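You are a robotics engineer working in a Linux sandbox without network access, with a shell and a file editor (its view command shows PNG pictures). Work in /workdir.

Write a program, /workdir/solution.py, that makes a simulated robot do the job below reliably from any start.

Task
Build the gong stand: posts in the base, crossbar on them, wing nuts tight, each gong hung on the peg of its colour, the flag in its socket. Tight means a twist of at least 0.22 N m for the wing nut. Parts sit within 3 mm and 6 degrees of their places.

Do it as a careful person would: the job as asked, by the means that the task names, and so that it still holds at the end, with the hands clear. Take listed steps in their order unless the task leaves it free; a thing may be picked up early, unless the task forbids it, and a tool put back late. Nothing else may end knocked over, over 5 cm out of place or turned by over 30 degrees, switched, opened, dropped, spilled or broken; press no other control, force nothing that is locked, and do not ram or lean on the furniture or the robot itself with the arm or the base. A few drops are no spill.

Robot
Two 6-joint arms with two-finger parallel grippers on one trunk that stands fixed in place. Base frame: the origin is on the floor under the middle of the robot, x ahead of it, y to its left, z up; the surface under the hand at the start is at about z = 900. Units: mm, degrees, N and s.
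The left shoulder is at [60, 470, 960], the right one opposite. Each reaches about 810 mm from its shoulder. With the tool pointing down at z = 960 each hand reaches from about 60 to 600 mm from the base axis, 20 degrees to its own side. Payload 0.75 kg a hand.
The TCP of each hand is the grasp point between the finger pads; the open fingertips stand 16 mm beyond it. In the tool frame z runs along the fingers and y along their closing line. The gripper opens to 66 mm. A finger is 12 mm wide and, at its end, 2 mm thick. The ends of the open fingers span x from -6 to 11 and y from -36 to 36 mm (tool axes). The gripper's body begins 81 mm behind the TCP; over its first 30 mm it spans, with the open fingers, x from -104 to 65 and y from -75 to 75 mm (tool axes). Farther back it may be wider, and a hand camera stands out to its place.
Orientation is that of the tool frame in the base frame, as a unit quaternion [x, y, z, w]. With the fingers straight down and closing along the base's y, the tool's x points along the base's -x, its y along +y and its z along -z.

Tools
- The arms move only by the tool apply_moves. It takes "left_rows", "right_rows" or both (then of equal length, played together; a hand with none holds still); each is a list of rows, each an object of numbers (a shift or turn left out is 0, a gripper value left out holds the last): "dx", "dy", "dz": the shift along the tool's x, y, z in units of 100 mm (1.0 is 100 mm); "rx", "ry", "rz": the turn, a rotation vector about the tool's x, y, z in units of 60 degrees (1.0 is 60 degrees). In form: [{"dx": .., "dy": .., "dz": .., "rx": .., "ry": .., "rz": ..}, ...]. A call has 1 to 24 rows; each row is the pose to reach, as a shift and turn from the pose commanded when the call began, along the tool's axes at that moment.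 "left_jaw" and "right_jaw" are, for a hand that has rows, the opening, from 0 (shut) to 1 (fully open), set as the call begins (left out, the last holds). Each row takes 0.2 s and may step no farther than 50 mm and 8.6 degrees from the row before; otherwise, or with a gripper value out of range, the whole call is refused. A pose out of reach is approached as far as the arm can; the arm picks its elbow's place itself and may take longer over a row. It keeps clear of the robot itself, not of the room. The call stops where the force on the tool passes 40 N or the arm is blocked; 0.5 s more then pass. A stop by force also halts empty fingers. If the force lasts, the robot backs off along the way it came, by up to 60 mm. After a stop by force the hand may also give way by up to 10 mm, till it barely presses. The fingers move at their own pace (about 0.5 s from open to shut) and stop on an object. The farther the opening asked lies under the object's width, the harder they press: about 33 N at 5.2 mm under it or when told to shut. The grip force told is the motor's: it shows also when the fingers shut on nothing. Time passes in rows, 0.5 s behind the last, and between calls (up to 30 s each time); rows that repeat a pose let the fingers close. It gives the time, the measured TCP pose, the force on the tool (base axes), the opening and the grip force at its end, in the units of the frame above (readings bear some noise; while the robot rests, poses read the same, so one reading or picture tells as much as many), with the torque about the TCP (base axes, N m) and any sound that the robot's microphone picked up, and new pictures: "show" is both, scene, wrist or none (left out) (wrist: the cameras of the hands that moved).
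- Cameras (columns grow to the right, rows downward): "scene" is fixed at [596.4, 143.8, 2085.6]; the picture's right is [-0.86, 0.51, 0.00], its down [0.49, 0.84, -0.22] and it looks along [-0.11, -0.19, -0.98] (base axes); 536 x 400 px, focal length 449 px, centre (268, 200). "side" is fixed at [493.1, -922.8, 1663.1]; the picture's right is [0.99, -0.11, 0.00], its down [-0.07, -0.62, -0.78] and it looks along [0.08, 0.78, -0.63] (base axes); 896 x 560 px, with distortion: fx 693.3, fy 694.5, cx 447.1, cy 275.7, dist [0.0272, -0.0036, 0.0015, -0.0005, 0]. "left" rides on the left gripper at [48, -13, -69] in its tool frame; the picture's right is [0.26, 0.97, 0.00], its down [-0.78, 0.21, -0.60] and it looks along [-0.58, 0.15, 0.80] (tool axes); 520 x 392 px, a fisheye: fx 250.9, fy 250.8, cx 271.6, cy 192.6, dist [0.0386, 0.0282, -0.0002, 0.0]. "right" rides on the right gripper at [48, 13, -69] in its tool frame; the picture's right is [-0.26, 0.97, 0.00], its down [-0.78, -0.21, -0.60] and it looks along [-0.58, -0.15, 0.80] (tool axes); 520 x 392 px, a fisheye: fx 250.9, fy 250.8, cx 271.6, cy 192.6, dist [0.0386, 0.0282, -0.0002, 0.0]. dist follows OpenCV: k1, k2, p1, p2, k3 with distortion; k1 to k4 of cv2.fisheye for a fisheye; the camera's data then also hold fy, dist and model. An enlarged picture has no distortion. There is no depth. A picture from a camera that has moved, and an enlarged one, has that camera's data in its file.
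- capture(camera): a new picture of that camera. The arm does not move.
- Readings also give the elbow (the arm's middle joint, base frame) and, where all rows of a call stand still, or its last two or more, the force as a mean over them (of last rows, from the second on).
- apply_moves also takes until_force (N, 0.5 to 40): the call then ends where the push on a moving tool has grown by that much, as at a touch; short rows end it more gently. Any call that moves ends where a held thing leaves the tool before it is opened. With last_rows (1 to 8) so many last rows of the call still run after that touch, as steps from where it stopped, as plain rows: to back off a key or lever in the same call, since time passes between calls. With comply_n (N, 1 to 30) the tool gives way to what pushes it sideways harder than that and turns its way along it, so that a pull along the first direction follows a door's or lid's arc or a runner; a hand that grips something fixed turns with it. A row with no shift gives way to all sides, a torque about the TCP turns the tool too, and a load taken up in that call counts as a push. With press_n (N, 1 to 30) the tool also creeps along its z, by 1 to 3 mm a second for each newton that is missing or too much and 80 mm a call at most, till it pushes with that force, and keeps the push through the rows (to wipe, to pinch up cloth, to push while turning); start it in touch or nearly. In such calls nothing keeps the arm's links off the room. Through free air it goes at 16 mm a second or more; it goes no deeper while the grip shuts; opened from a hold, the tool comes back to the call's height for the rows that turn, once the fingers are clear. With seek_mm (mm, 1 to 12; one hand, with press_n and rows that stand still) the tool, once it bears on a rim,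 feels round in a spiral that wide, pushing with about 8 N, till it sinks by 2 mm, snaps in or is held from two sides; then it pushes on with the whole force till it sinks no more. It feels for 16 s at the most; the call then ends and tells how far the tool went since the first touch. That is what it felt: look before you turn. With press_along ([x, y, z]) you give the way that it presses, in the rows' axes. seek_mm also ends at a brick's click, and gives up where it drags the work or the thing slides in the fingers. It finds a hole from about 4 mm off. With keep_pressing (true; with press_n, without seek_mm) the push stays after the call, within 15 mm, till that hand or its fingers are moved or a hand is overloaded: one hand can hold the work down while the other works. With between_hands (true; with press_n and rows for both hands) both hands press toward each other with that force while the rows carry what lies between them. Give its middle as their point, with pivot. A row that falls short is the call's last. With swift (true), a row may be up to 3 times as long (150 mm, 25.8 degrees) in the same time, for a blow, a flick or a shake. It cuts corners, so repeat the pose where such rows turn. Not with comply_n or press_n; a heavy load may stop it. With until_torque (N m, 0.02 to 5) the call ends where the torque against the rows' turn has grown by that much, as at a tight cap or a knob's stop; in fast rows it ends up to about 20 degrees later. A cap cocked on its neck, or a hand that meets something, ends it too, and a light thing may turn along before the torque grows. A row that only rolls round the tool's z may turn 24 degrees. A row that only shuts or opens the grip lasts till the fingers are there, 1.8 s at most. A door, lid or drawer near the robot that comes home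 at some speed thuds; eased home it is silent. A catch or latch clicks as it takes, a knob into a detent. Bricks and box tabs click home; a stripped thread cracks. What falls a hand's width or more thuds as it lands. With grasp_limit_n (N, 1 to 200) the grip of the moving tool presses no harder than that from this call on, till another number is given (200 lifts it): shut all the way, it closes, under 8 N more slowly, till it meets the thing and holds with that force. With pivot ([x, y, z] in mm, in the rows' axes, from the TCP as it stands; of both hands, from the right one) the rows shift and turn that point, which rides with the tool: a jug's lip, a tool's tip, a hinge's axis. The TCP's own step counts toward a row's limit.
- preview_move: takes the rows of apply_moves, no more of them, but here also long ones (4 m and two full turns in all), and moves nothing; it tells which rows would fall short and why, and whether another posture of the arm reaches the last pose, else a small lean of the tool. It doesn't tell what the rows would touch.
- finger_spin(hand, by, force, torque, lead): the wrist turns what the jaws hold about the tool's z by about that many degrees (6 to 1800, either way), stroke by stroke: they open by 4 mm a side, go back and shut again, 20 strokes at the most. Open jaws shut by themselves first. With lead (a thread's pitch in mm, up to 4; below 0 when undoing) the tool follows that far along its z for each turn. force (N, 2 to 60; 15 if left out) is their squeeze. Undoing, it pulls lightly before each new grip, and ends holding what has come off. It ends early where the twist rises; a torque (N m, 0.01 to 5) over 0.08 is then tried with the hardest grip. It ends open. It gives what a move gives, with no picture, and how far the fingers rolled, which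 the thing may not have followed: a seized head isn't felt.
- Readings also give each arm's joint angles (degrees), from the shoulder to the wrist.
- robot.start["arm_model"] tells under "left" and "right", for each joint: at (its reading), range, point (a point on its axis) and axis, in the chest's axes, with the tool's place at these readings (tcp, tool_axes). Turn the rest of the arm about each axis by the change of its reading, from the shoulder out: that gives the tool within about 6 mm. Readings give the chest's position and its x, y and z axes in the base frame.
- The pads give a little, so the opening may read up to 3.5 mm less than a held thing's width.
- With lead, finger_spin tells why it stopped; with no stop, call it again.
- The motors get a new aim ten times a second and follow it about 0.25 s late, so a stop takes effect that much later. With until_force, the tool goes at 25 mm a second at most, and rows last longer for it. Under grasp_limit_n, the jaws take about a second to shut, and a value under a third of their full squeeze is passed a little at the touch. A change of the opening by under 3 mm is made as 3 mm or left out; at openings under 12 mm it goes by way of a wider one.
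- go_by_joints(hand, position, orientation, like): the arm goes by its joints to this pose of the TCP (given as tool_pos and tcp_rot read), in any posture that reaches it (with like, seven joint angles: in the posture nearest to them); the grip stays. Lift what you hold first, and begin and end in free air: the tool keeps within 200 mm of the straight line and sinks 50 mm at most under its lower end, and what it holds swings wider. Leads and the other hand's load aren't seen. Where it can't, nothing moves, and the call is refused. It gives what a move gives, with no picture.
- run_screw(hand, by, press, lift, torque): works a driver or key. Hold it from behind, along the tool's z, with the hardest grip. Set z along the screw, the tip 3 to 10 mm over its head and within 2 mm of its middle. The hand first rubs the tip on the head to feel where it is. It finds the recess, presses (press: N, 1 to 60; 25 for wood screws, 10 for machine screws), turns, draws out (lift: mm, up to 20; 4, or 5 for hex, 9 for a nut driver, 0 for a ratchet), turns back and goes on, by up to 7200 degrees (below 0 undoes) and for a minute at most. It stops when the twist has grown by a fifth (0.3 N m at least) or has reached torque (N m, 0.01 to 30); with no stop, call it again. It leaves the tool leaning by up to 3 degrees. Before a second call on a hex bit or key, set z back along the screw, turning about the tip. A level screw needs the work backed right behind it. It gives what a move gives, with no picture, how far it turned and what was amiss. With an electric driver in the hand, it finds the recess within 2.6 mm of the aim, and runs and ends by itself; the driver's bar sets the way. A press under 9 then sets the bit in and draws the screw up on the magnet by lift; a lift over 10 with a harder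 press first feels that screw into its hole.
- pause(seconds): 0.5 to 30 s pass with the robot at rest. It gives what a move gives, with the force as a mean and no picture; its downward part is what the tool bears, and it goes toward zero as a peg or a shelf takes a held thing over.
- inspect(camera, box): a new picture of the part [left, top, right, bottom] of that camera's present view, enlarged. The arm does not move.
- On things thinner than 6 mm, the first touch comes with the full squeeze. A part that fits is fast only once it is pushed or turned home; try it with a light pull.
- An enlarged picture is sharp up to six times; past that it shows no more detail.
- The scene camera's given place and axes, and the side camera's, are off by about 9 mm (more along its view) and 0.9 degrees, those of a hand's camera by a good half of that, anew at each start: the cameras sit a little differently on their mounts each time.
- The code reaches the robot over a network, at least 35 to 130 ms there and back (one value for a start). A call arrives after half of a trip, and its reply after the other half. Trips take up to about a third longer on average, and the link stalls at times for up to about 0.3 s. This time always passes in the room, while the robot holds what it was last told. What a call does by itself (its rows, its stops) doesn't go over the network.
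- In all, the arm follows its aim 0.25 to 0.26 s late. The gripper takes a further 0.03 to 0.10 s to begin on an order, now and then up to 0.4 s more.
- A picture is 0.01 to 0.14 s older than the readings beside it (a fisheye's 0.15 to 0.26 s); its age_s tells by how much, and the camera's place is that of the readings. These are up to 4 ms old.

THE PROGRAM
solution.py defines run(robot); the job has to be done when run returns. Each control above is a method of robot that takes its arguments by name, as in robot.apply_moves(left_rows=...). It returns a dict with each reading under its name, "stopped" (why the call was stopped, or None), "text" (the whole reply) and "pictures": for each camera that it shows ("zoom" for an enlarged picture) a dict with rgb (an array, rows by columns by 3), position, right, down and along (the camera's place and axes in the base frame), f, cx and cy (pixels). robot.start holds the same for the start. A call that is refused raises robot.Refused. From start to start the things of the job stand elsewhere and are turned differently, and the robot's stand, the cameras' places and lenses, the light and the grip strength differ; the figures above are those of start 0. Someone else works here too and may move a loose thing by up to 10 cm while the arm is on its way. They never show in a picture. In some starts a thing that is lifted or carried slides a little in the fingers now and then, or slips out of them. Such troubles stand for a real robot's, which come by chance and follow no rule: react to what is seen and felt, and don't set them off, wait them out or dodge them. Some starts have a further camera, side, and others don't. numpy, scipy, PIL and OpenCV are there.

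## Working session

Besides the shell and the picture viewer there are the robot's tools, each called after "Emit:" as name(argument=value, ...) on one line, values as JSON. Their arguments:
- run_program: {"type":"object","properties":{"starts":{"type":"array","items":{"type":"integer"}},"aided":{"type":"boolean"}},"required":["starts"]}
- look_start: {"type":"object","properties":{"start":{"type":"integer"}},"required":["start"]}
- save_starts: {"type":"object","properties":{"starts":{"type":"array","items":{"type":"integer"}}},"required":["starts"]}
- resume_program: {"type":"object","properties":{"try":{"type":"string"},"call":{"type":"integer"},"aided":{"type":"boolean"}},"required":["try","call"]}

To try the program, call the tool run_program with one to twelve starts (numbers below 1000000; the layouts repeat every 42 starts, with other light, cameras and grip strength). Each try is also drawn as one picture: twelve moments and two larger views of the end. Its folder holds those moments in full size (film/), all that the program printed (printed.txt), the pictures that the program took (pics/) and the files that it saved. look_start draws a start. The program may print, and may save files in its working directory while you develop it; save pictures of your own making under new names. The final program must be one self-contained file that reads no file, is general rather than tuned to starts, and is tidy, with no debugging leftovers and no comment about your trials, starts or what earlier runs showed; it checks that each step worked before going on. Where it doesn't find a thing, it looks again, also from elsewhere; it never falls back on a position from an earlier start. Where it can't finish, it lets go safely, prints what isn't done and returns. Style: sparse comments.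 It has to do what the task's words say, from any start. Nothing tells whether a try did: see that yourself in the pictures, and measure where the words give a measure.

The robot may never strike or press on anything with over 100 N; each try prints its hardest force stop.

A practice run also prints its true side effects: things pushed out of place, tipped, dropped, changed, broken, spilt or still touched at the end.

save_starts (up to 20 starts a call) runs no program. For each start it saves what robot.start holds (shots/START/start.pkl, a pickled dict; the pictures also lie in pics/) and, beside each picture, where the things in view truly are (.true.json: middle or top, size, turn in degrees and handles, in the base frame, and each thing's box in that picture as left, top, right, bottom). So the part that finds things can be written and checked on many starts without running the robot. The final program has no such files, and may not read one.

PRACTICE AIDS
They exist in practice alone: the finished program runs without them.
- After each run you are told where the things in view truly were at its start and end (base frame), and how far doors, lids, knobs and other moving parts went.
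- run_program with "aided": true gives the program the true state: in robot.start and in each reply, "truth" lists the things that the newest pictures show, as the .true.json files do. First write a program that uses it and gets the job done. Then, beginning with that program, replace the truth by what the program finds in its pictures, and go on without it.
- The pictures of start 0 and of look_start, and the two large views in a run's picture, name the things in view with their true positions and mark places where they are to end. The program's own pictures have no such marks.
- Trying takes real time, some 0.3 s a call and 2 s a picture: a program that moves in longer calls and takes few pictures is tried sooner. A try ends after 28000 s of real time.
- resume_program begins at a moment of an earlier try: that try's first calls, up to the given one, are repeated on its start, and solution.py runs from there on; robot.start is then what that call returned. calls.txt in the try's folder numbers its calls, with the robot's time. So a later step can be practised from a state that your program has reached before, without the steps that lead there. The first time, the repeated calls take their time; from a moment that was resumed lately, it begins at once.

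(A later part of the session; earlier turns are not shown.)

Emit:
run_program(starts=[38,39,40,41,72,75,76,77])

```text
start 38: the program ran to its end; ended at 1729 s after 1039 calls; force stops 0; side effects: none; picture: runs/051_start38/film.png
truly, at the start (base frame, mm): gong stand base middle [505.0, -37.0, 917.0], turned 85.0 degrees; square post middle [523.0, -283.0, 974.0], turned -79.0 degrees; square post middle [532.0, -332.0, 974.0], turned -79.0 degrees; white gong middle [385.0, 244.0, 942.0], turned -82.0 degrees; yellow gong middle [469.0, 198.0, 940.0], turned -82.0 degrees; orange gong middle [452.0, 313.0, 938.0], turned -82.0 degrees; red gong middle [377.0, 301.0, 936.0], turned -82.0 degrees; green gong middle [461.0, 255.0, 935.0], turned -82.0 degrees; blue gong middle [394.0, 187.0, 933.0], turned -82.0 degrees; crossbar middle [397.0, -293.0, 914.0], turned -91.0 degrees; wind flag middle [545.0, -398.0, 942.0], turned -79.0 degrees; wing nut middle [457.0, -229.0, 908.0], turned -67.0 degrees; wing nut middle [458.0, -384.0, 908.0], turned 125.0 degrees; slotted gong holder middle [423.0, 250.0, 908.0], turned -82.0 degrees; post holder middle [532.0, -332.0, 912.0], turned -79.0 degrees; felt wax dauber middle [615.0, -245.0, 927.0], turned -90.0 degrees
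truly, at the end (base frame, mm): gong stand base middle [481.0, -33.0, 917.0], turned 94.0 degrees; square post middle [472.0, 101.0, 977.0], turned 1.0 degrees; square post middle [491.0, -168.0, 977.0], turned 1.0 degrees; white gong middle [449.0, 67.0, 1003.0], turned -86.0 degrees; yellow gong middle [453.0, 20.0, 1005.0], turned -86.0 degrees; orange gong middle [456.0, -23.0, 1007.0], turned -86.0 degrees; red gong middle [458.0, -63.0, 1009.0], turned 94.0 degrees; green gong middle [461.0, -101.0, 1011.0], turned 94.0 degrees; blue gong middle [464.0, -138.0, 1012.0], turned 94.0 degrees; crossbar middle [468.0, -34.0, 1034.0], turned -86.0 degrees; wind flag middle [482.0, -48.0, 1071.0], turned -86.0 degrees; wing nut middle [472.0, 101.0, 1045.0], turned 122.0 degrees; wing nut middle [490.0, -168.0, 1045.0], turned 166.0 degrees; empty rifle magazine middle [625.0, 635.0, 927.0], turned -78.0 degrees; slotted gong holder middle [422.0, 250.0, 908.0], turned -81.0 degrees; post holder middle [531.0, -333.0, 912.0], turned -79.0 degrees
truly, parts that move: kitchen scale tare button slides from 0 (shut) to 2 (open) mm: -0 at the start, -0 to -0 on the way, -0 at the end
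The gong stand is built.

start 39: the program ran to its end; ended at 1685 s after 995 calls; force stops 0; side effects: none; picture: runs/051_start39/film.png
truly, at the start (base frame, mm): gong stand base middle [424.0, -21.0, 917.0], turned -87.0 degrees; square post middle [429.0, -251.0, 974.0], turned -97.0 degrees; square post middle [422.0, -301.0, 974.0], turned -97.0 degrees; white gong middle [292.0, 287.0, 942.0], turned -82.0 degrees; yellow gong middle [376.0, 240.0, 940.0], turned -82.0 degrees; orange gong middle [360.0, 355.0, 938.0], turned -82.0 degrees; red gong middle [284.0, 344.0, 936.0], turned -82.0 degrees; green gong middle [368.0, 298.0, 935.0], turned -82.0 degrees; blue gong middle [300.0, 230.0, 933.0], turned -82.0 degrees; crossbar middle [303.0, 27.0, 914.0], turned 103.0 degrees; wind flag middle [414.0, -367.0, 942.0], turned -97.0 degrees; wing nut middle [288.0, -215.0, 908.0], turned 64.0 degrees; wing nut middle [323.0, -329.0, 908.0], turned -125.0 degrees; slotted gong holder middle [330.0, 292.0, 908.0], turned -82.0 degrees; wax tin lid middle [525.0, -120.0, 919.0], turned -90.0 degrees; paste wax tin middle [525.0, -120.0, 910.0], turned -90.0 degrees
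truly, at the end (base frame, mm): gong stand base middle [424.0, -21.0, 917.0], turned -87.0 degrees; square post middle [418.0, 114.0, 977.0], turned 0.0 degrees; square post middle [431.0, -155.0, 977.0], turned -90.0 degrees; white gong middle [394.0, 80.0, 1003.0], turned 92.0 degrees; yellow gong middle [397.0, 33.0, 1005.0], turned -88.0 degrees; orange gong middle [399.0, -9.0, 1007.0], turned -87.0 degrees; red gong middle [399.0, -49.0, 1009.0], turned -88.0 degrees; green gong middle [402.0, -87.0, 1011.0], turned -88.0 degrees; blue gong middle [405.0, -124.0, 1012.0], turned -88.0 degrees; crossbar middle [411.0, -21.0, 1034.0], turned -88.0 degrees; wind flag middle [425.0, -35.0, 1071.0], turned -88.0 degrees; wing nut middle [417.0, 114.0, 1045.0], turned 88.0 degrees; wing nut middle [430.0, -155.0, 1045.0], turned 148.0 degrees; hex key middle [525.0, 580.0, 902.0], turned -70.0 degrees; empty rifle magazine middle [525.0, 685.0, 927.0], turned -78.0 degrees; slotted gong holder middle [328.0, 293.0, 908.0], turned -82.0 degrees
The gong stand is built.

start 40: the program ran to its end; ended at 1609 s after 935 calls; force stops 0; side effects: none; picture: runs/051_start40/film.png
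truly, at the start (base frame, mm): gong stand base middle [443.0, -72.0, 917.0], turned -93.0 degrees; square post middle [434.0, -320.0, 974.0], turned -95.0 degrees; square post middle [429.0, -370.0, 974.0], turned -95.0 degrees; white gong middle [393.0, 197.0, 942.0], turned -76.0 degrees; yellow gong middle [480.0, 159.0, 940.0], turned -76.0 degrees; orange gong middle [452.0, 271.0, 938.0], turned -76.0 degrees; red gong middle [378.0, 253.0, 936.0], turned -76.0 degrees; green gong middle [466.0, 215.0, 935.0], turned -76.0 degrees; blue gong middle [407.0, 140.0, 933.0], turned -76.0 degrees; crossbar middle [346.0, -144.0, 914.0], turned -91.0 degrees; wind flag middle [423.0, -436.0, 942.0], turned -95.0 degrees; wing nut middle [500.0, -345.0, 908.0], turned 160.0 degrees; wing nut middle [326.0, -438.0, 908.0], turned -20.0 degrees; slotted gong holder middle [429.0, 206.0, 908.0], turned -76.0 degrees; post holder middle [429.0, -370.0, 912.0], turned -95.0 degrees; wax tin lid middle [575.0, -220.0, 919.0], turned -90.0 degrees
truly, at the end (base frame, mm): gong stand base middle [443.0, -72.0, 917.0], turned -93.0 degrees; square post middle [451.0, 62.0, 977.0], turned -5.0 degrees; square post middle [435.0, -207.0, 977.0], turned -96.0 degrees; white gong middle [424.0, 31.0, 1003.0], turned -93.0 degrees; yellow gong middle [422.0, -16.0, 1005.0], turned -93.0 degrees; orange gong middle [419.0, -59.0, 1007.0], turned -93.0 degrees; red gong middle [415.0, -99.0, 1009.0], turned -93.0 degrees; green gong middle [414.0, -137.0, 1011.0], turned 87.0 degrees; blue gong middle [413.0, -174.0, 1012.0], turned -94.0 degrees; crossbar middle [430.0, -72.0, 1034.0], turned -93.0 degrees; wind flag middle [442.0, -88.0, 1071.0], turned -94.0 degrees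; wing nut middle [451.0, 62.0, 1045.0], turned 83.0 degrees; wing nut middle [435.0, -207.0, 1045.0], turned 145.0 degrees; post holder middle [428.0, -370.0, 912.0], turned -95.0 degrees; empty rifle magazine middle [575.0, 585.0, 927.0], turned -78.0 degrees; hex key middle [575.0, 480.0, 902.0], turned -70.0 degrees
The gong stand is built.

start 41: the program ran to its end; ended at 1718 s after 981 calls; force stops 0; side effects: none; picture: runs/051_start41/film.png
truly, at the start (base frame, mm): gong stand base middle [492.0, -21.0, 917.0], turned -95.0 degrees; square post middle [498.0, -229.0, 974.0], turned -115.0 degrees; square post middle [476.0, -274.0, 974.0], turned -115.0 degrees; white gong middle [463.0, 338.0, 942.0], turned -94.0 degrees; yellow gong middle [535.0, 275.0, 940.0], turned -94.0 degrees; orange gong middle [542.0, 391.0, 938.0], turned -94.0 degrees; red gong middle [467.0, 396.0, 936.0], turned -94.0 degrees; green gong middle [539.0, 333.0, 935.0], turned -94.0 degrees; blue gong middle [459.0, 280.0, 933.0], turned -94.0 degrees; crossbar middle [372.0, 23.0, 914.0], turned -89.0 degrees; wind flag middle [448.0, -335.0, 942.0], turned -115.0 degrees; wing nut middle [358.0, -228.0, 908.0], turned 38.0 degrees; wing nut middle [505.0, -405.0, 908.0], turned -23.0 degrees; slotted gong holder middle [501.0, 335.0, 908.0], turned -94.0 degrees; post holder middle [476.0, -274.0, 912.0], turned -115.0 degrees; wax tin lid middle [625.0, -120.0, 919.0], turned -90.0 degrees
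truly, at the end (base frame, mm): gong stand base middle [491.0, -23.0, 917.0], turned -96.0 degrees; square post middle [504.0, 112.0, 977.0], turned 82.0 degrees; square post middle [477.0, -157.0, 977.0], turned -99.0 degrees; white gong middle [476.0, 81.0, 1003.0], turned -96.0 degrees; yellow gong middle [471.0, 34.0, 1005.0], turned -96.0 degrees; orange gong middle [467.0, -9.0, 1007.0], turned -96.0 degrees; red gong middle [463.0, -48.0, 1009.0], turned -96.0 degrees; green gong middle [459.0, -86.0, 1011.0], turned 84.0 degrees; blue gong middle [455.0, -123.0, 1012.0], turned 84.0 degrees; crossbar middle [477.0, -22.0, 1034.0], turned -96.0 degrees; wind flag middle [489.0, -37.0, 1071.0], turned -95.0 degrees; wing nut middle [504.0, 112.0, 1045.0], turned 92.0 degrees; wing nut middle [476.0, -157.0, 1045.0], turned 162.0 degrees; slotted gong holder middle [500.0, 336.0, 908.0], turned -94.0 degrees; post holder middle [476.0, -274.0, 912.0], turned -115.0 degrees; hex key middle [625.0, 580.0, 902.0], turned -70.0 degrees
truly, parts that move: kitchen scale tare button slides from 0 (shut) to 2 (open) mm: -0 at the start, -0 to -0 on the way, -0 at the end
The gong stand is built.

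start 72: the program ran to its end; ended at 1621 s after 988 calls; force stops 0; side effects: none; picture: runs/051_start72/film.png
truly, at the start (base frame, mm): gong stand base middle [472.0, 42.0, 917.0], turned -88.0 degrees; square post middle [504.0, -195.0, 974.0], turned -105.0 degrees; square post middle [491.0, -243.0, 974.0], turned -105.0 degrees; white gong middle [334.0, 325.0, 942.0], turned -80.0 degrees; yellow gong middle [419.0, 281.0, 940.0], turned -80.0 degrees; orange gong middle [400.0, 395.0, 938.0], turned -80.0 degrees; red gong middle [325.0, 383.0, 936.0], turned -80.0 degrees; green gong middle [409.0, 338.0, 935.0], turned -80.0 degrees; blue gong middle [344.0, 268.0, 933.0], turned -80.0 degrees; crossbar middle [320.0, 22.0, 914.0], turned -90.0 degrees; wind flag middle [473.0, -307.0, 942.0], turned -105.0 degrees; wing nut middle [401.0, -300.0, 908.0], turned -34.0 degrees; wing nut middle [375.0, -194.0, 908.0], turned -95.0 degrees; slotted gong holder middle [372.0, 332.0, 908.0], turned -80.0 degrees; post holder middle [491.0, -243.0, 912.0], turned -105.0 degrees; rifle scope middle [625.0, 192.0, 929.0], turned -88.0 degrees
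truly, at the end (base frame, mm): gong stand base middle [472.0, 42.0, 917.0], turned -88.0 degrees; square post middle [467.0, 177.0, 977.0], turned 0.0 degrees; square post middle [477.0, -94.0, 977.0], turned -90.0 degrees; white gong middle [445.0, 143.0, 1003.0], turned -88.0 degrees; yellow gong middle [446.0, 96.0, 1005.0], turned -88.0 degrees; orange gong middle [447.0, 53.0, 1007.0], turned -88.0 degrees; red gong middle [449.0, 13.0, 1009.0], turned -88.0 degrees; green gong middle [450.0, -25.0, 1011.0], turned -88.0 degrees; blue gong middle [451.0, -62.0, 1012.0], turned -88.0 degrees; crossbar middle [460.0, 42.0, 1034.0], turned -88.0 degrees; wind flag middle [473.0, 25.0, 1070.0], turned -87.0 degrees; wing nut middle [477.0, -94.0, 1045.0], turned 154.0 degrees; wing nut middle [467.0, 177.0, 1045.0], turned 117.0 degrees; slotted gong holder middle [371.0, 332.0, 908.0], turned -80.0 degrees; hex key middle [575.0, 630.0, 902.0], turned -70.0 degrees; empty rifle magazine middle [575.0, 735.0, 927.0], turned -78.0 degrees
truly, parts that move: top store unit drawer slides from 0 (shut) to 475 (open) mm: 0 at the start, 0 to 0 on the way, 0 at the end
The gong stand is built.

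start 75: the program ran to its end; ended at 1810 s after 1013 calls; force stops 0; side effects: none; picture: runs/051_start75/film.png
truly, at the start (base frame, mm): gong stand base middle [521.0, -84.0, 917.0], turned -89.0 degrees; square post middle [443.0, -348.0, 974.0], turned -82.0 degrees; square post middle [450.0, -398.0, 974.0], turned -82.0 degrees; white gong middle [405.0, 186.0, 942.0], turned -82.0 degrees; yellow gong middle [489.0, 139.0, 940.0], turned -82.0 degrees; orange gong middle [472.0, 254.0, 938.0], turned -82.0 degrees; red gong middle [397.0, 243.0, 936.0], turned -82.0 degrees; green gong middle [481.0, 197.0, 935.0], turned -82.0 degrees; blue gong middle [414.0, 128.0, 933.0], turned -82.0 degrees; crossbar middle [383.0, -90.0, 914.0], turned -87.0 degrees; wind flag middle [458.0, -464.0, 942.0], turned -83.0 degrees; wing nut middle [371.0, -317.0, 908.0], turned 17.0 degrees; wing nut middle [558.0, -423.0, 908.0], turned 179.0 degrees; slotted gong holder middle [443.0, 191.0, 908.0], turned -82.0 degrees; post holder middle [450.0, -398.0, 912.0], turned -82.0 degrees; wax tin lid middle [625.0, -220.0, 919.0], turned -90.0 degrees
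truly, at the end (base frame, mm): gong stand base middle [476.0, -65.0, 917.0], turned -74.0 degrees; square post middle [438.0, 64.0, 977.0], turned 14.0 degrees; square post middle [514.0, -195.0, 977.0], turned -76.0 degrees; white gong middle [423.0, 26.0, 1003.0], turned -74.0 degrees; yellow gong middle [432.0, -21.0, 1006.0], turned -74.0 degrees; orange gong middle [449.0, -60.0, 1007.0], turned 106.0 degrees; red gong middle [459.0, -99.0, 1009.0], turned 106.0 degrees; green gong middle [471.0, -135.0, 1011.0], turned 106.0 degrees; blue gong middle [481.0, -171.0, 1012.0], turned 106.0 degrees; crossbar middle [463.0, -69.0, 1034.0], turned -74.0 degrees; wind flag middle [480.0, -80.0, 1071.0], turned -74.0 degrees; wing nut middle [438.0, 64.0, 1045.0], turned 102.0 degrees; wing nut middle [513.0, -195.0, 1045.0], turned 164.0 degrees; post holder middle [450.0, -398.0, 912.0], turned -82.0 degrees; empty rifle magazine middle [625.0, 585.0, 927.0], turned -78.0 degrees; hex key middle [625.0, 480.0, 902.0], turned -70.0 degrees
truly, parts that move: top store unit drawer slides from 0 (shut) to 475 (open) mm: 0 at the start, 0 to 0 on the way, 0 at the end
The gong stand is built.

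start 76: the program ran to its end; ended at 1754 s after 1054 calls; force stops 0; side effects: none; picture: runs/051_start76/film.png
truly, at the start (base frame, mm): gong stand base middle [515.0, -123.0, 917.0], turned -91.0 degrees; square post middle [493.0, -379.0, 974.0], turned -95.0 degrees; square post middle [490.0, -429.0, 974.0], turned -95.0 degrees; white gong middle [438.0, 176.0, 942.0], turned -82.0 degrees; yellow gong middle [522.0, 129.0, 940.0], turned -82.0 degrees; orange gong middle [506.0, 244.0, 938.0], turned -82.0 degrees; red gong middle [431.0, 233.0, 936.0], turned -82.0 degrees; green gong middle [514.0, 186.0, 935.0], turned -82.0 degrees; blue gong middle [446.0, 118.0, 933.0], turned -82.0 degrees; crossbar middle [409.0, -242.0, 914.0], turned -85.0 degrees; wind flag middle [484.0, -495.0, 942.0], turned -95.0 degrees; wing nut middle [391.0, -516.0, 908.0], turned -28.0 degrees; wing nut middle [385.0, -447.0, 908.0], turned 111.0 degrees; slotted gong holder middle [476.0, 181.0, 908.0], turned -82.0 degrees; post holder middle [490.0, -429.0, 912.0], turned -95.0 degrees; wax tin lid middle [625.0, -270.0, 919.0], turned -90.0 degrees
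truly, at the end (base frame, mm): gong stand base middle [454.0, -95.0, 917.0], turned -71.0 degrees; square post middle [410.0, 33.0, 977.0], turned 16.0 degrees; square post middle [498.0, -222.0, 977.0], turned -74.0 degrees; white gong middle [397.0, -7.0, 1003.0], turned -71.0 degrees; yellow gong middle [412.0, -51.0, 1005.0], turned 109.0 degrees; orange gong middle [427.0, -92.0, 1007.0], turned 109.0 degrees; red gong middle [439.0, -130.0, 1009.0], turned 109.0 degrees; green gong middle [453.0, -166.0, 1011.0], turned 109.0 degrees; blue gong middle [464.0, -201.0, 1012.0], turned -72.0 degrees; crossbar middle [441.0, -100.0, 1034.0], turned -71.0 degrees; wind flag middle [459.0, -112.0, 1070.0], turned -70.0 degrees; wing nut middle [498.0, -222.0, 1045.0], turned 164.0 degrees; wing nut middle [410.0, 33.0, 1045.0], turned 102.0 degrees; post holder middle [489.0, -429.0, 912.0], turned -94.0 degrees; empty rifle magazine middle [625.0, 535.0, 927.0], turned -78.0 degrees; hex key middle [625.0, 430.0, 902.0], turned -70.0 degrees
truly, parts that move: top store unit drawer slides from 0 (shut) to 475 (open) mm: 0 at the start, 0 to 0 on the way, 0 at the end
The gong stand is built.

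start 77: the program ran to its end; ended at 1820 s after 1034 calls; force stops 0; side effects: none; picture: runs/051_start77/film.png
truly, at the start (base frame, mm): gong stand base middle [496.0, -55.0, 917.0], turned -85.0 degrees; square post middle [534.0, -312.0, 974.0], turned -71.0 degrees; square post middle [550.0, -360.0, 974.0], turned -71.0 degrees; white gong middle [379.0, 245.0, 942.0], turned -90.0 degrees; yellow gong middle [456.0, 188.0, 940.0], turned -90.0 degrees; orange gong middle [455.0, 304.0, 938.0], turned -90.0 degrees; red gong middle [379.0, 303.0, 936.0], turned -90.0 degrees; green gong middle [455.0, 246.0, 935.0], turned -90.0 degrees; blue gong middle [380.0, 187.0, 933.0], turned -90.0 degrees; crossbar middle [397.0, -44.0, 914.0], turned -91.0 degrees; wind flag middle [571.0, -423.0, 942.0], turned -71.0 degrees; wing nut middle [420.0, -284.0, 908.0], turned 15.0 degrees; wing nut middle [384.0, -367.0, 908.0], turned 93.0 degrees; slotted gong holder middle [417.0, 245.0, 908.0], turned -90.0 degrees; wax tin lid middle [625.0, -170.0, 919.0], turned -90.0 degrees; paste wax tin middle [625.0, -170.0, 910.0], turned -90.0 degrees
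truly, at the end (base frame, mm): gong stand base middle [475.0, -56.0, 917.0], turned -77.0 degrees; square post middle [444.0, 76.0, 977.0], turned 10.0 degrees; square post middle [505.0, -188.0, 977.0], turned 100.0 degrees; white gong middle [428.0, 38.0, 1003.0], turned -77.0 degrees; yellow gong middle [437.0, -8.0, 1005.0], turned -77.0 degrees; orange gong middle [448.0, -50.0, 1007.0], turned 103.0 degrees; red gong middle [457.0, -89.0, 1009.0], turned 103.0 degrees; green gong middle [466.0, -126.0, 1011.0], turned -77.0 degrees; blue gong middle [475.0, -162.0, 1012.0], turned 103.0 degrees; crossbar middle [462.0, -59.0, 1034.0], turned -77.0 degrees; wind flag middle [478.0, -70.0, 1071.0], turned -77.0 degrees; wing nut middle [444.0, 76.0, 1045.0], turned 116.0 degrees; wing nut middle [505.0, -188.0, 1045.0], turned 146.0 degrees; post holder middle [548.0, -360.0, 912.0], turned -70.0 degrees; empty rifle magazine middle [625.0, 635.0, 927.0], turned -78.0 degrees; hex key middle [625.0, 530.0, 902.0], turned -70.0 degrees
truly, parts that move: top store unit drawer slides from 0 (shut) to 475 (open) mm: 0 at the start, 0 to 0 on the way, 0 at the end
The gong stand is built.
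```

View /workdir/runs/051_start38/film.png

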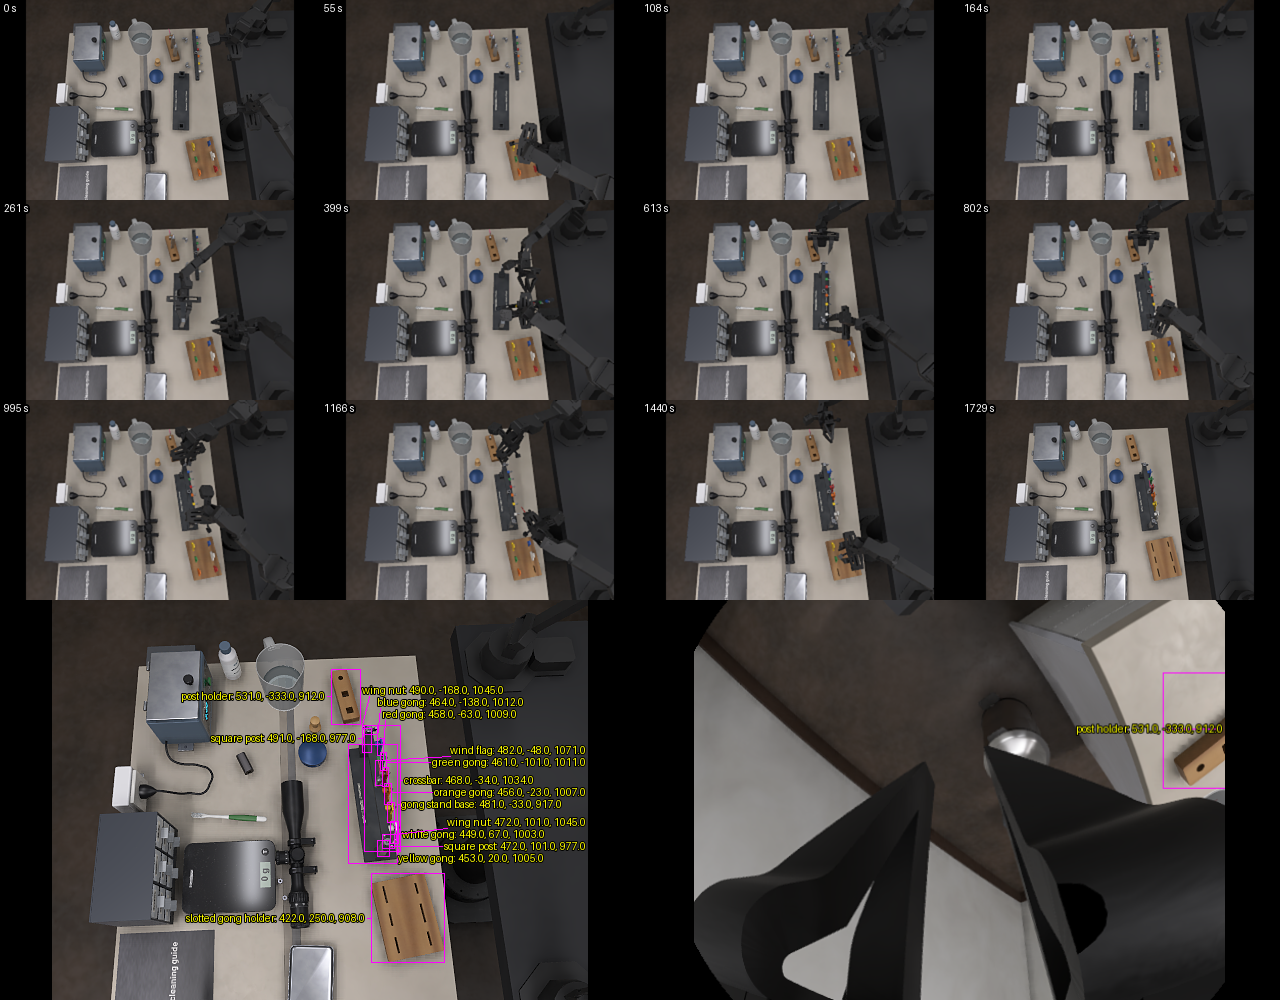

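```bash
cd /workdir; ls runs/051_start38/film | tail -4; ls runs/051_start38/pics | tail -6; tail -5 runs/051_start38/calls.txt | cut -c1-200
```

```text
08_995s.png
09_1166s.png
10_1440s.png
11_1729s.png
987_zoom.json
987_zoom.png
992_zoom.json
992_zoom.png
995_zoom.json
995_zoom.png
1035 1714.2 s apply_moves
1036 1715.6 s go_by_joints
1037 1720.7 s apply_moves
1038 1726.1 s apply_moves
1039 1729.3 s apply_moves
```

```bash
cd /workdir/dev; export PYTHONPATH=.:$PYTHONPATH; cat > endpics.py <<'E'
import sys,glob,os,cv2,numpy as np
rows=[]
for d in sorted(glob.glob('/workdir/runs/%s_start*'%sys.argv[1])):
    fs=sorted((f for f in glob.glob(d+'/pics/*.png')),key=lambda f:int(os.path.basename(f).split('_')[0]))
    ims=[cv2.resize(cv2.imread(f),(330,330)) for f in fs[-2:]]
    im=np.hstack(ims); cv2.putText(im,d.split('_')[-1],(4,20),0,.7,(0,255,255),2); rows.append(im)
while len(rows)%2: rows.append(0*rows[0])
cv2.imwrite('/workdir/dev/end_%s.png'%sys.argv[1],np.vstack([np.hstack(rows[i:i+2]) for i in range(0,len(rows),2)]))
print(len(rows), fs[-3:])
E
python3 endpics.py 051
```

```text
8 ['/workdir/runs/051_start77/pics/1085_zoom.png', '/workdir/runs/051_start77/pics/1089_zoom.png', '/workdir/runs/051_start77/pics/1092_right.png']
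```

View /workdir/dev/end_051.png

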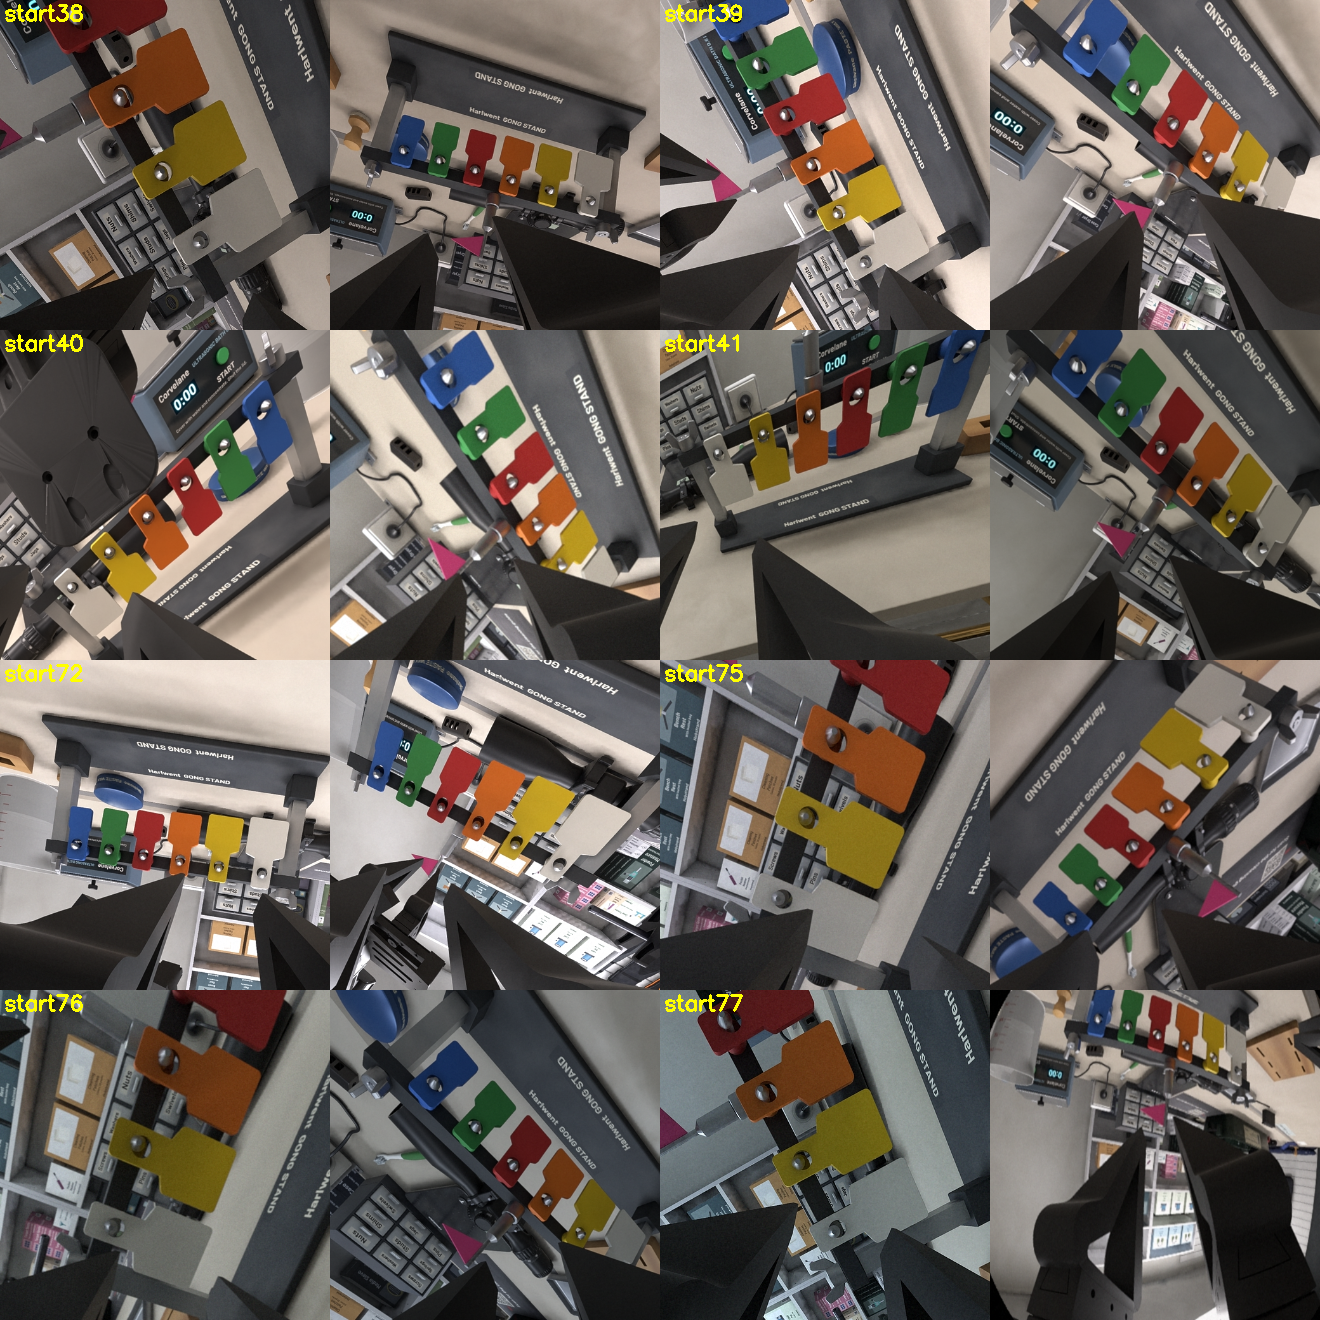

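```bash
cd /workdir; cmp solution.py final_051.py && echo same; for s in 288 79 151 171 180 187 191 200; do ls -d runs/*_start$s 2>/dev/null; done
```

```text
same
```

Emit:
run_program(starts=[288,79,151,171,180,187,191,200])

```text
start 288: the program ran to its end; ended at 1971 s after 1162 calls; force stops 0; side effects: none; picture: runs/052_start288/film.png
truly, at the start (base frame, mm): gong stand base middle [555.0, -55.0, 917.0], turned -93.0 degrees; square post middle [576.0, -270.0, 974.0], turned -97.0 degrees; square post middle [570.0, -320.0, 974.0], turned -97.0 degrees; white gong middle [501.0, 282.0, 942.0], turned -98.0 degrees; yellow gong middle [568.0, 214.0, 940.0], turned -98.0 degrees; orange gong middle [585.0, 328.0, 938.0], turned -98.0 degrees; red gong middle [509.0, 339.0, 936.0], turned -98.0 degrees; green gong middle [576.0, 271.0, 935.0], turned -98.0 degrees; blue gong middle [493.0, 225.0, 933.0], turned -98.0 degrees; crossbar middle [433.0, -72.0, 914.0], turned 85.0 degrees; wind flag middle [563.0, -386.0, 942.0], turned -97.0 degrees; wing nut middle [629.0, -428.0, 908.0], turned -172.0 degrees; wing nut middle [455.0, -275.0, 908.0], turned -107.0 degrees; empty rifle magazine middle [675.0, 635.0, 927.0], turned -78.0 degrees
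truly, at the end (base frame, mm): gong stand base middle [493.0, -42.0, 917.0], turned -80.0 degrees; square post middle [470.0, 91.0, 977.0], turned 97.0 degrees; square post middle [516.0, -176.0, 977.0], turned -172.0 degrees; white gong middle [451.0, 54.0, 1003.0], turned -80.0 degrees; yellow gong middle [460.0, 8.0, 1005.0], turned -80.0 degrees; orange gong middle [467.0, -34.0, 1007.0], turned -80.0 degrees; red gong middle [475.0, -74.0, 1009.0], turned 100.0 degrees; green gong middle [479.0, -111.0, 1011.0], turned 99.0 degrees; blue gong middle [486.0, -148.0, 1012.0], turned 100.0 degrees; crossbar middle [480.0, -44.0, 1034.0], turned -80.0 degrees; wind flag middle [496.0, -57.0, 1071.0], turned -80.0 degrees; wing nut middle [516.0, -176.0, 1045.0], turned 172.0 degrees; wing nut middle [470.0, 91.0, 1045.0], turned 113.0 degrees; post holder middle [570.0, -321.0, 912.0], turned -97.0 degrees; slotted gong holder middle [537.0, 278.0, 908.0], turned -99.0 degrees; empty rifle magazine middle [675.0, 635.0, 927.0], turned -78.0 degrees
truly, parts that move: top store unit drawer slides from 0 (shut) to 475 (open) mm: 0 at the start, 0 to 0 on the way, 0 at the end; kitchen scale tare button slides from 0 (shut) to 2 (open) mm: -0 at the start, -0 to -0 on the way, -0 at the end
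The gong stand is built.

start 79: the program ran to its end; ended at 1637 s after 974 calls; force stops 0; side effects: none; picture: runs/052_start79/film.png
truly, at the start (base frame, mm): gong stand base middle [446.0, -134.0, 917.0], turned -86.0 degrees; square post middle [479.0, -343.0, 974.0], turned -98.0 degrees; square post middle [472.0, -392.0, 974.0], turned -98.0 degrees; white gong middle [373.0, 142.0, 942.0], turned -89.0 degrees; yellow gong middle [450.0, 85.0, 940.0], turned -89.0 degrees; orange gong middle [447.0, 201.0, 938.0], turned -89.0 degrees; red gong middle [371.0, 200.0, 936.0], turned -89.0 degrees; green gong middle [449.0, 143.0, 935.0], turned -89.0 degrees; blue gong middle [374.0, 84.0, 933.0], turned -89.0 degrees; crossbar middle [342.0, -239.0, 914.0], turned 86.0 degrees; wind flag middle [463.0, -458.0, 942.0], turned -98.0 degrees; wing nut middle [436.0, -509.0, 908.0], turned 1.0 degrees; wing nut middle [366.0, -457.0, 908.0], turned -165.0 degrees; post holder middle [472.0, -392.0, 912.0], turned -98.0 degrees; slotted gong holder middle [411.0, 143.0, 908.0], turned -89.0 degrees; felt wax dauber middle [565.0, -345.0, 927.0], turned -90.0 degrees
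truly, at the end (base frame, mm): gong stand base middle [418.0, -142.0, 917.0], turned -75.0 degrees; square post middle [384.0, -11.0, 977.0], turned -78.0 degrees; square post middle [452.0, -273.0, 977.0], turned -168.0 degrees; white gong middle [369.0, -50.0, 1003.0], turned -75.0 degrees; yellow gong middle [380.0, -96.0, 1005.0], turned -76.0 degrees; orange gong middle [391.0, -137.0, 1007.0], turned 104.0 degrees; red gong middle [402.0, -176.0, 1009.0], turned 104.0 degrees; green gong middle [410.0, -213.0, 1011.0], turned 104.0 degrees; blue gong middle [420.0, -248.0, 1012.0], turned -76.0 degrees; crossbar middle [406.0, -146.0, 1034.0], turned -76.0 degrees; wind flag middle [422.0, -160.0, 1070.0], turned -76.0 degrees; wing nut middle [451.0, -273.0, 1045.0], turned 150.0 degrees; wing nut middle [384.0, -11.0, 1045.0], turned 79.0 degrees; post holder middle [470.0, -395.0, 912.0], turned -98.0 degrees; empty rifle magazine middle [575.0, 535.0, 927.0], turned -78.0 degrees; hex key middle [575.0, 430.0, 902.0], turned -70.0 degrees
The gong stand is built.

start 151: the program ran to its end; ended at 1720 s after 1012 calls; force stops 0; side effects: none; picture: runs/052_start151/film.png
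truly, at the start (base frame, mm): gong stand base middle [498.0, -81.0, 917.0], turned -95.0 degrees; square post middle [506.0, -360.0, 974.0], turned -121.0 degrees; square post middle [481.0, -402.0, 974.0], turned -121.0 degrees; white gong middle [410.0, 219.0, 942.0], turned -110.0 degrees; yellow gong middle [462.0, 139.0, 940.0], turned -110.0 degrees; orange gong middle [502.0, 248.0, 938.0], turned -110.0 degrees; red gong middle [430.0, 274.0, 936.0], turned -110.0 degrees; green gong middle [482.0, 193.0, 935.0], turned -110.0 degrees; blue gong middle [390.0, 165.0, 933.0], turned -110.0 degrees; crossbar middle [399.0, -152.0, 914.0], turned -91.0 degrees; wind flag middle [447.0, -460.0, 942.0], turned -121.0 degrees; wing nut middle [543.0, -270.0, 908.0], turned -102.0 degrees; wing nut middle [581.0, -451.0, 908.0], turned -41.0 degrees; slotted gong holder middle [446.0, 206.0, 908.0], turned -110.0 degrees; post holder middle [481.0, -403.0, 912.0], turned -121.0 degrees; rifle scope middle [675.0, 42.0, 929.0], turned -88.0 degrees
truly, at the end (base frame, mm): gong stand base middle [452.0, -83.0, 917.0], turned -77.0 degrees; square post middle [423.0, 49.0, 977.0], turned 11.0 degrees; square post middle [481.0, -215.0, 977.0], turned -80.0 degrees; white gong middle [406.0, 10.0, 1003.0], turned -78.0 degrees; yellow gong middle [414.0, -36.0, 1005.0], turned -78.0 degrees; orange gong middle [425.0, -78.0, 1007.0], turned 102.0 degrees; red gong middle [434.0, -116.0, 1009.0], turned 102.0 degrees; green gong middle [442.0, -154.0, 1011.0], turned -77.0 degrees; blue gong middle [449.0, -190.0, 1012.0], turned 102.0 degrees; crossbar middle [439.0, -87.0, 1034.0], turned -78.0 degrees; wind flag middle [455.0, -98.0, 1071.0], turned -78.0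 degrees; wing nut middle [423.0, 48.0, 1045.0], turned 108.0 degrees; wing nut middle [481.0, -215.0, 1045.0], turned 173.0 degrees; post holder middle [478.0, -403.0, 912.0], turned -121.0 degrees; empty rifle magazine middle [625.0, 585.0, 927.0], turned -78.0 degrees; hex key middle [625.0, 480.0, 902.0], turned -70.0 degrees
truly, parts that move: kitchen scale tare button slides from 0 (shut) to 2 (open) mm: -0 at the start, -0 to -0 on the way, -0 at the end
The gong stand is built.

start 171: the program ran to its end; ended at 1773 s after 1064 calls; force stops 0; side effects: none; picture: runs/052_start171/film.png
truly, at the start (base frame, mm): gong stand base middle [517.0, -34.0, 917.0], turned -91.0 degrees; square post middle [523.0, -243.0, 974.0], turned -92.0 degrees; square post middle [522.0, -293.0, 974.0], turned -92.0 degrees; white gong middle [433.0, 279.0, 942.0], turned -108.0 degrees; yellow gong middle [488.0, 200.0, 940.0], turned -108.0 degrees; orange gong middle [523.0, 311.0, 938.0], turned -108.0 degrees; red gong middle [451.0, 334.0, 936.0], turned -108.0 degrees; green gong middle [505.0, 256.0, 935.0], turned -108.0 degrees; blue gong middle [415.0, 224.0, 933.0], turned -108.0 degrees; crossbar middle [405.0, -113.0, 914.0], turned -78.0 degrees; wind flag middle [519.0, -360.0, 942.0], turned -92.0 degrees; wing nut middle [488.0, -415.0, 908.0], turned 19.0 degrees; wing nut middle [442.0, -326.0, 908.0], turned 9.0 degrees; slotted gong holder middle [469.0, 267.0, 908.0], turned -108.0 degrees; post holder middle [522.0, -293.0, 912.0], turned -92.0 degrees; wax tin lid middle [625.0, -170.0, 919.0], turned -90.0 degrees
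truly, at the end (base frame, mm): gong stand base middle [495.0, -33.0, 917.0], turned -84.0 degrees; square post middle [480.0, 102.0, 977.0], turned 4.0 degrees; square post middle [510.0, -167.0, 977.0], turned -176.0 degrees; white gong middle [458.0, 66.0, 1003.0], turned -83.0 degrees; yellow gong middle [463.0, 19.0, 1005.0], turned -83.0 degrees; orange gong middle [468.0, -23.0, 1007.0], turned -83.0 degrees; red gong middle [473.0, -63.0, 1009.0], turned 97.0 degrees; green gong middle [478.0, -100.0, 1011.0], turned 96.0 degrees; blue gong middle [482.0, -137.0, 1012.0], turned -84.0 degrees; crossbar middle [482.0, -34.0, 1034.0], turned -83.0 degrees; wind flag middle [495.0, -50.0, 1070.0], turned -83.0 degrees; wing nut middle [510.0, -167.0, 1045.0], turned 154.0 degrees; wing nut middle [479.0, 102.0, 1045.0], turned 91.0 degrees; empty rifle magazine middle [625.0, 635.0, 927.0], turned -78.0 degrees; hex key middle [625.0, 530.0, 902.0], turned -70.0 degrees; slotted gong holder middle [468.0, 268.0, 908.0], turned -107.0 degrees
The gong stand is built.

start 180: the program ran to its end; ended at 1799 s after 1064 calls; force stops 0; side effects: none; picture: runs/052_start180/film.png
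truly, at the start (base frame, mm): gong stand base middle [443.0, 14.0, 917.0], turned -89.0 degrees; square post middle [379.0, -250.0, 974.0], turned -96.0 degrees; square post middle [374.0, -300.0, 974.0], turned -96.0 degrees; white gong middle [374.0, 294.0, 942.0], turned -98.0 degrees; yellow gong middle [440.0, 226.0, 940.0], turned -98.0 degrees; orange gong middle [457.0, 341.0, 938.0], turned -98.0 degrees; red gong middle [382.0, 352.0, 936.0], turned -98.0 degrees; green gong middle [449.0, 283.0, 935.0], turned -98.0 degrees; blue gong middle [365.0, 237.0, 933.0], turned -98.0 degrees; crossbar middle [337.0, 19.0, 914.0], turned -85.0 degrees; wind flag middle [367.0, -366.0, 942.0], turned -96.0 degrees; wing nut middle [288.0, -226.0, 908.0], turned -85.0 degrees; wing nut middle [513.0, -188.0, 908.0], turned 15.0 degrees; slotted gong holder middle [411.0, 289.0, 908.0], turned -98.0 degrees; post holder middle [374.0, -300.0, 912.0], turned -96.0 degrees; wax tin lid middle [575.0, -120.0, 919.0], turned -90.0 degrees
truly, at the end (base frame, mm): gong stand base middle [443.0, 14.0, 917.0], turned -89.0 degrees; square post middle [440.0, 149.0, 977.0], turned -2.0 degrees; square post middle [446.0, -121.0, 977.0], turned -91.0 degrees; white gong middle [417.0, 116.0, 1003.0], turned -89.0 degrees; yellow gong middle [418.0, 69.0, 1005.0], turned -89.0 degrees; orange gong middle [418.0, 26.0, 1007.0], turned -88.0 degrees; red gong middle [419.0, -14.0, 1009.0], turned -89.0 degrees; green gong middle [420.0, -52.0, 1011.0], turned -89.0 degrees; blue gong middle [421.0, -89.0, 1012.0], turned -89.0 degrees; crossbar middle [430.0, 15.0, 1034.0], turned -89.0 degrees; wind flag middle [444.0, 0.0, 1071.0], turned -88.0 degrees; wing nut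 middle [445.0, -121.0, 1045.0], turned 57.0 degrees; wing nut middle [440.0, 149.0, 1045.0], turned 101.0 degrees; post holder middle [373.0, -301.0, 912.0], turned -95.0 degrees; hex key middle [575.0, 580.0, 902.0], turned -70.0 degrees; slotted gong holder middle [409.0, 290.0, 908.0], turned -99.0 degrees
The gong stand is built.

start 187: the program ran to its end; ended at 1795 s after 1030 calls; force stops 0; side effects: none; picture: runs/052_start187/film.png
truly, at the start (base frame, mm): gong stand base middle [521.0, -100.0, 917.0], turned -86.0 degrees; square post middle [543.0, -328.0, 974.0], turned -111.0 degrees; square post middle [525.0, -375.0, 974.0], turned -111.0 degrees; white gong middle [439.0, 236.0, 942.0], turned -108.0 degrees; yellow gong middle [494.0, 158.0, 940.0], turned -108.0 degrees; orange gong middle [529.0, 268.0, 938.0], turned -108.0 degrees; red gong middle [457.0, 292.0, 936.0], turned -108.0 degrees; green gong middle [512.0, 213.0, 935.0], turned -108.0 degrees; blue gong middle [421.0, 181.0, 933.0], turned -108.0 degrees; crossbar middle [395.0, -83.0, 914.0], turned 97.0 degrees; wind flag middle [501.0, -437.0, 942.0], turned -111.0 degrees; wing nut middle [408.0, -422.0, 908.0], turned 128.0 degrees; wing nut middle [409.0, -339.0, 908.0], turned -27.0 degrees; empty rifle magazine middle [625.0, 585.0, 927.0], turned -78.0 degrees; hex key middle [625.0, 480.0, 902.0], turned -70.0 degrees; post holder middle [525.0, -375.0, 912.0], turned -111.0 degrees
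truly, at the end (base frame, mm): gong stand base middle [471.0, -86.0, 917.0], turned -69.0 degrees; square post middle [423.0, 40.0, 977.0], turned -72.0 degrees; square post middle [519.0, -212.0, 977.0], turned -71.0 degrees; white gong middle [411.0, 0.0, 1003.0], turned -69.0 degrees; yellow gong middle [427.0, -45.0, 1005.0], turned 111.0 degrees; orange gong middle [442.0, -85.0, 1007.0], turned -67.0 degrees; red gong middle [458.0, -122.0, 1009.0], turned 111.0 degrees; green gong middle [472.0, -157.0, 1011.0], turned -70.0 degrees; blue gong middle [484.0, -192.0, 1012.0], turned -69.0 degrees; crossbar middle [458.0, -92.0, 1034.0], turned -69.0 degrees; wind flag middle [476.0, -104.0, 1070.0], turned -69.0 degrees; wing nut middle [518.0, -212.0, 1045.0], turned 155.0 degrees; wing nut middle [422.0, 40.0, 1045.0], turned 111.0 degrees; post holder middle [525.0, -376.0, 912.0], turned -111.0 degrees; empty rifle magazine middle [625.0, 585.0, 927.0], turned -78.0 degrees; hex key middle [625.0, 480.0, 902.0], turned -70.0 degrees
truly, parts that move: top store unit drawer slides from 0 (shut) to 475 (open) mm: 0 at the start, 0 to 0 on the way, 0 at the end
The gong stand is built.

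start 191: the program ran to its end; ended at 1586 s after 879 calls; force stops 0; side effects: none; picture: runs/052_start191/film.png
truly, at the start (base frame, mm): gong stand base middle [503.0, 23.0, 917.0], turned -97.0 degrees; square post middle [499.0, -177.0, 974.0], turned -85.0 degrees; square post middle [503.0, -226.0, 974.0], turned -85.0 degrees; white gong middle [464.0, 283.0, 942.0], turned -90.0 degrees; yellow gong middle [540.0, 225.0, 940.0], turned -90.0 degrees; orange gong middle [540.0, 341.0, 938.0], turned -90.0 degrees; red gong middle [464.0, 341.0, 936.0], turned -90.0 degrees; green gong middle [540.0, 283.0, 935.0], turned -90.0 degrees; blue gong middle [464.0, 225.0, 933.0], turned -90.0 degrees; crossbar middle [378.0, 7.0, 914.0], turned -86.0 degrees; wind flag middle [509.0, -293.0, 942.0], turned -85.0 degrees; wing nut middle [432.0, -228.0, 908.0], turned 127.0 degrees; wing nut middle [398.0, -328.0, 908.0], turned 162.0 degrees; slotted gong holder middle [502.0, 283.0, 908.0], turned -90.0 degrees; post holder middle [503.0, -226.0, 912.0], turned -85.0 degrees; wax tin lid middle [625.0, -120.0, 919.0], turned -90.0 degrees
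truly, at the end (base frame, mm): gong stand base middle [502.0, 22.0, 917.0], turned -97.0 degrees; square post middle [520.0, 156.0, 977.0], turned -10.0 degrees; square post middle [485.0, -112.0, 977.0], turned -100.0 degrees; white gong middle [490.0, 126.0, 1003.0], turned -97.0 degrees; yellow gong middle [484.0, 80.0, 1005.0], turned -97.0 degrees; orange gong middle [479.0, 37.0, 1007.0], turned -97.0 degrees; red gong middle [474.0, -2.0, 1009.0], turned -97.0 degrees; green gong middle [469.0, -40.0, 1011.0], turned -97.0 degrees; blue gong middle [464.0, -77.0, 1012.0], turned -97.0 degrees; crossbar middle [489.0, 24.0, 1034.0], turned -97.0 degrees; wind flag middle [516.0, 20.0, 1071.0], turned -8.0 degrees; wing nut middle [520.0, 156.0, 1045.0], turned 94.0 degrees; wing nut middle [484.0, -112.0, 1045.0], turned 138.0 degrees; hex key middle [625.0, 580.0, 902.0], turned -70.0 degrees; empty rifle magazine middle [625.0, 685.0, 927.0], turned -78.0 degrees; slotted gong holder middle [502.0, 283.0, 908.0], turned -90.0 degrees
truly, parts that move: top store unit drawer slides from 0 (shut) to 475 (open) mm: 0 at the start, 0 to 0 on the way, 0 at the end
The gong stand is built.

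start 200: the program ran to its end; ended at 1646 s after 969 calls; force stops 0; side effects: none; picture: runs/052_start200/film.png
truly, at the start (base frame, mm): gong stand base middle [519.0, -37.0, 917.0], turned -89.0 degrees; square post middle [427.0, -268.0, 974.0], turned -90.0 degrees; square post middle [427.0, -318.0, 974.0], turned -90.0 degrees; white gong middle [401.0, 254.0, 942.0], turned -100.0 degrees; yellow gong middle [465.0, 183.0, 940.0], turned -100.0 degrees; orange gong middle [486.0, 297.0, 938.0], turned -100.0 degrees; red gong middle [411.0, 311.0, 936.0], turned -100.0 degrees; green gong middle [476.0, 240.0, 935.0], turned -100.0 degrees; blue gong middle [390.0, 197.0, 933.0], turned -100.0 degrees; crossbar middle [392.0, -33.0, 914.0], turned 101.0 degrees; wind flag middle [427.0, -384.0, 942.0], turned -90.0 degrees; wing nut middle [362.0, -311.0, 908.0], turned 110.0 degrees; wing nut middle [558.0, -390.0, 908.0], turned -159.0 degrees; slotted gong holder middle [438.0, 247.0, 908.0], turned -100.0 degrees; post holder middle [427.0, -318.0, 912.0], turned -90.0 degrees; wax tin lid middle [625.0, -170.0, 919.0], turned -90.0 degrees
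truly, at the end (base frame, mm): gong stand base middle [492.0, -37.0, 917.0], turned -79.0 degrees; square post middle [467.0, 96.0, 977.0], turned 8.0 degrees; square post middle [518.0, -169.0, 977.0], turned -82.0 degrees; white gong middle [447.0, 59.0, 1003.0], turned -79.0 degrees; yellow gong middle [456.0, 13.0, 1005.0], turned -79.0 degrees; orange gong middle [465.0, -29.0, 1007.0], turned -79.0 degrees; red gong middle [473.0, -68.0, 1009.0], turned -79.0 degrees; green gong middle [480.0, -106.0, 1011.0], turned 102.0 degrees; blue gong middle [487.0, -142.0, 1012.0], turned 100.0 degrees; crossbar middle [479.0, -38.0, 1034.0], turned -79.0 degrees; wind flag middle [495.0, -51.0, 1071.0], turned -79.0 degrees; wing nut middle [466.0, 96.0, 1045.0], turned 93.0 degrees; wing nut middle [518.0, -169.0, 1045.0], turned 172.0 degrees; post holder middle [427.0, -319.0, 912.0], turned -90.0 degrees; empty rifle magazine middle [625.0, 635.0, 927.0], turned -78.0 degrees; hex key middle [625.0, 530.0, 902.0], turned -70.0 degrees
The gong stand is built.
```

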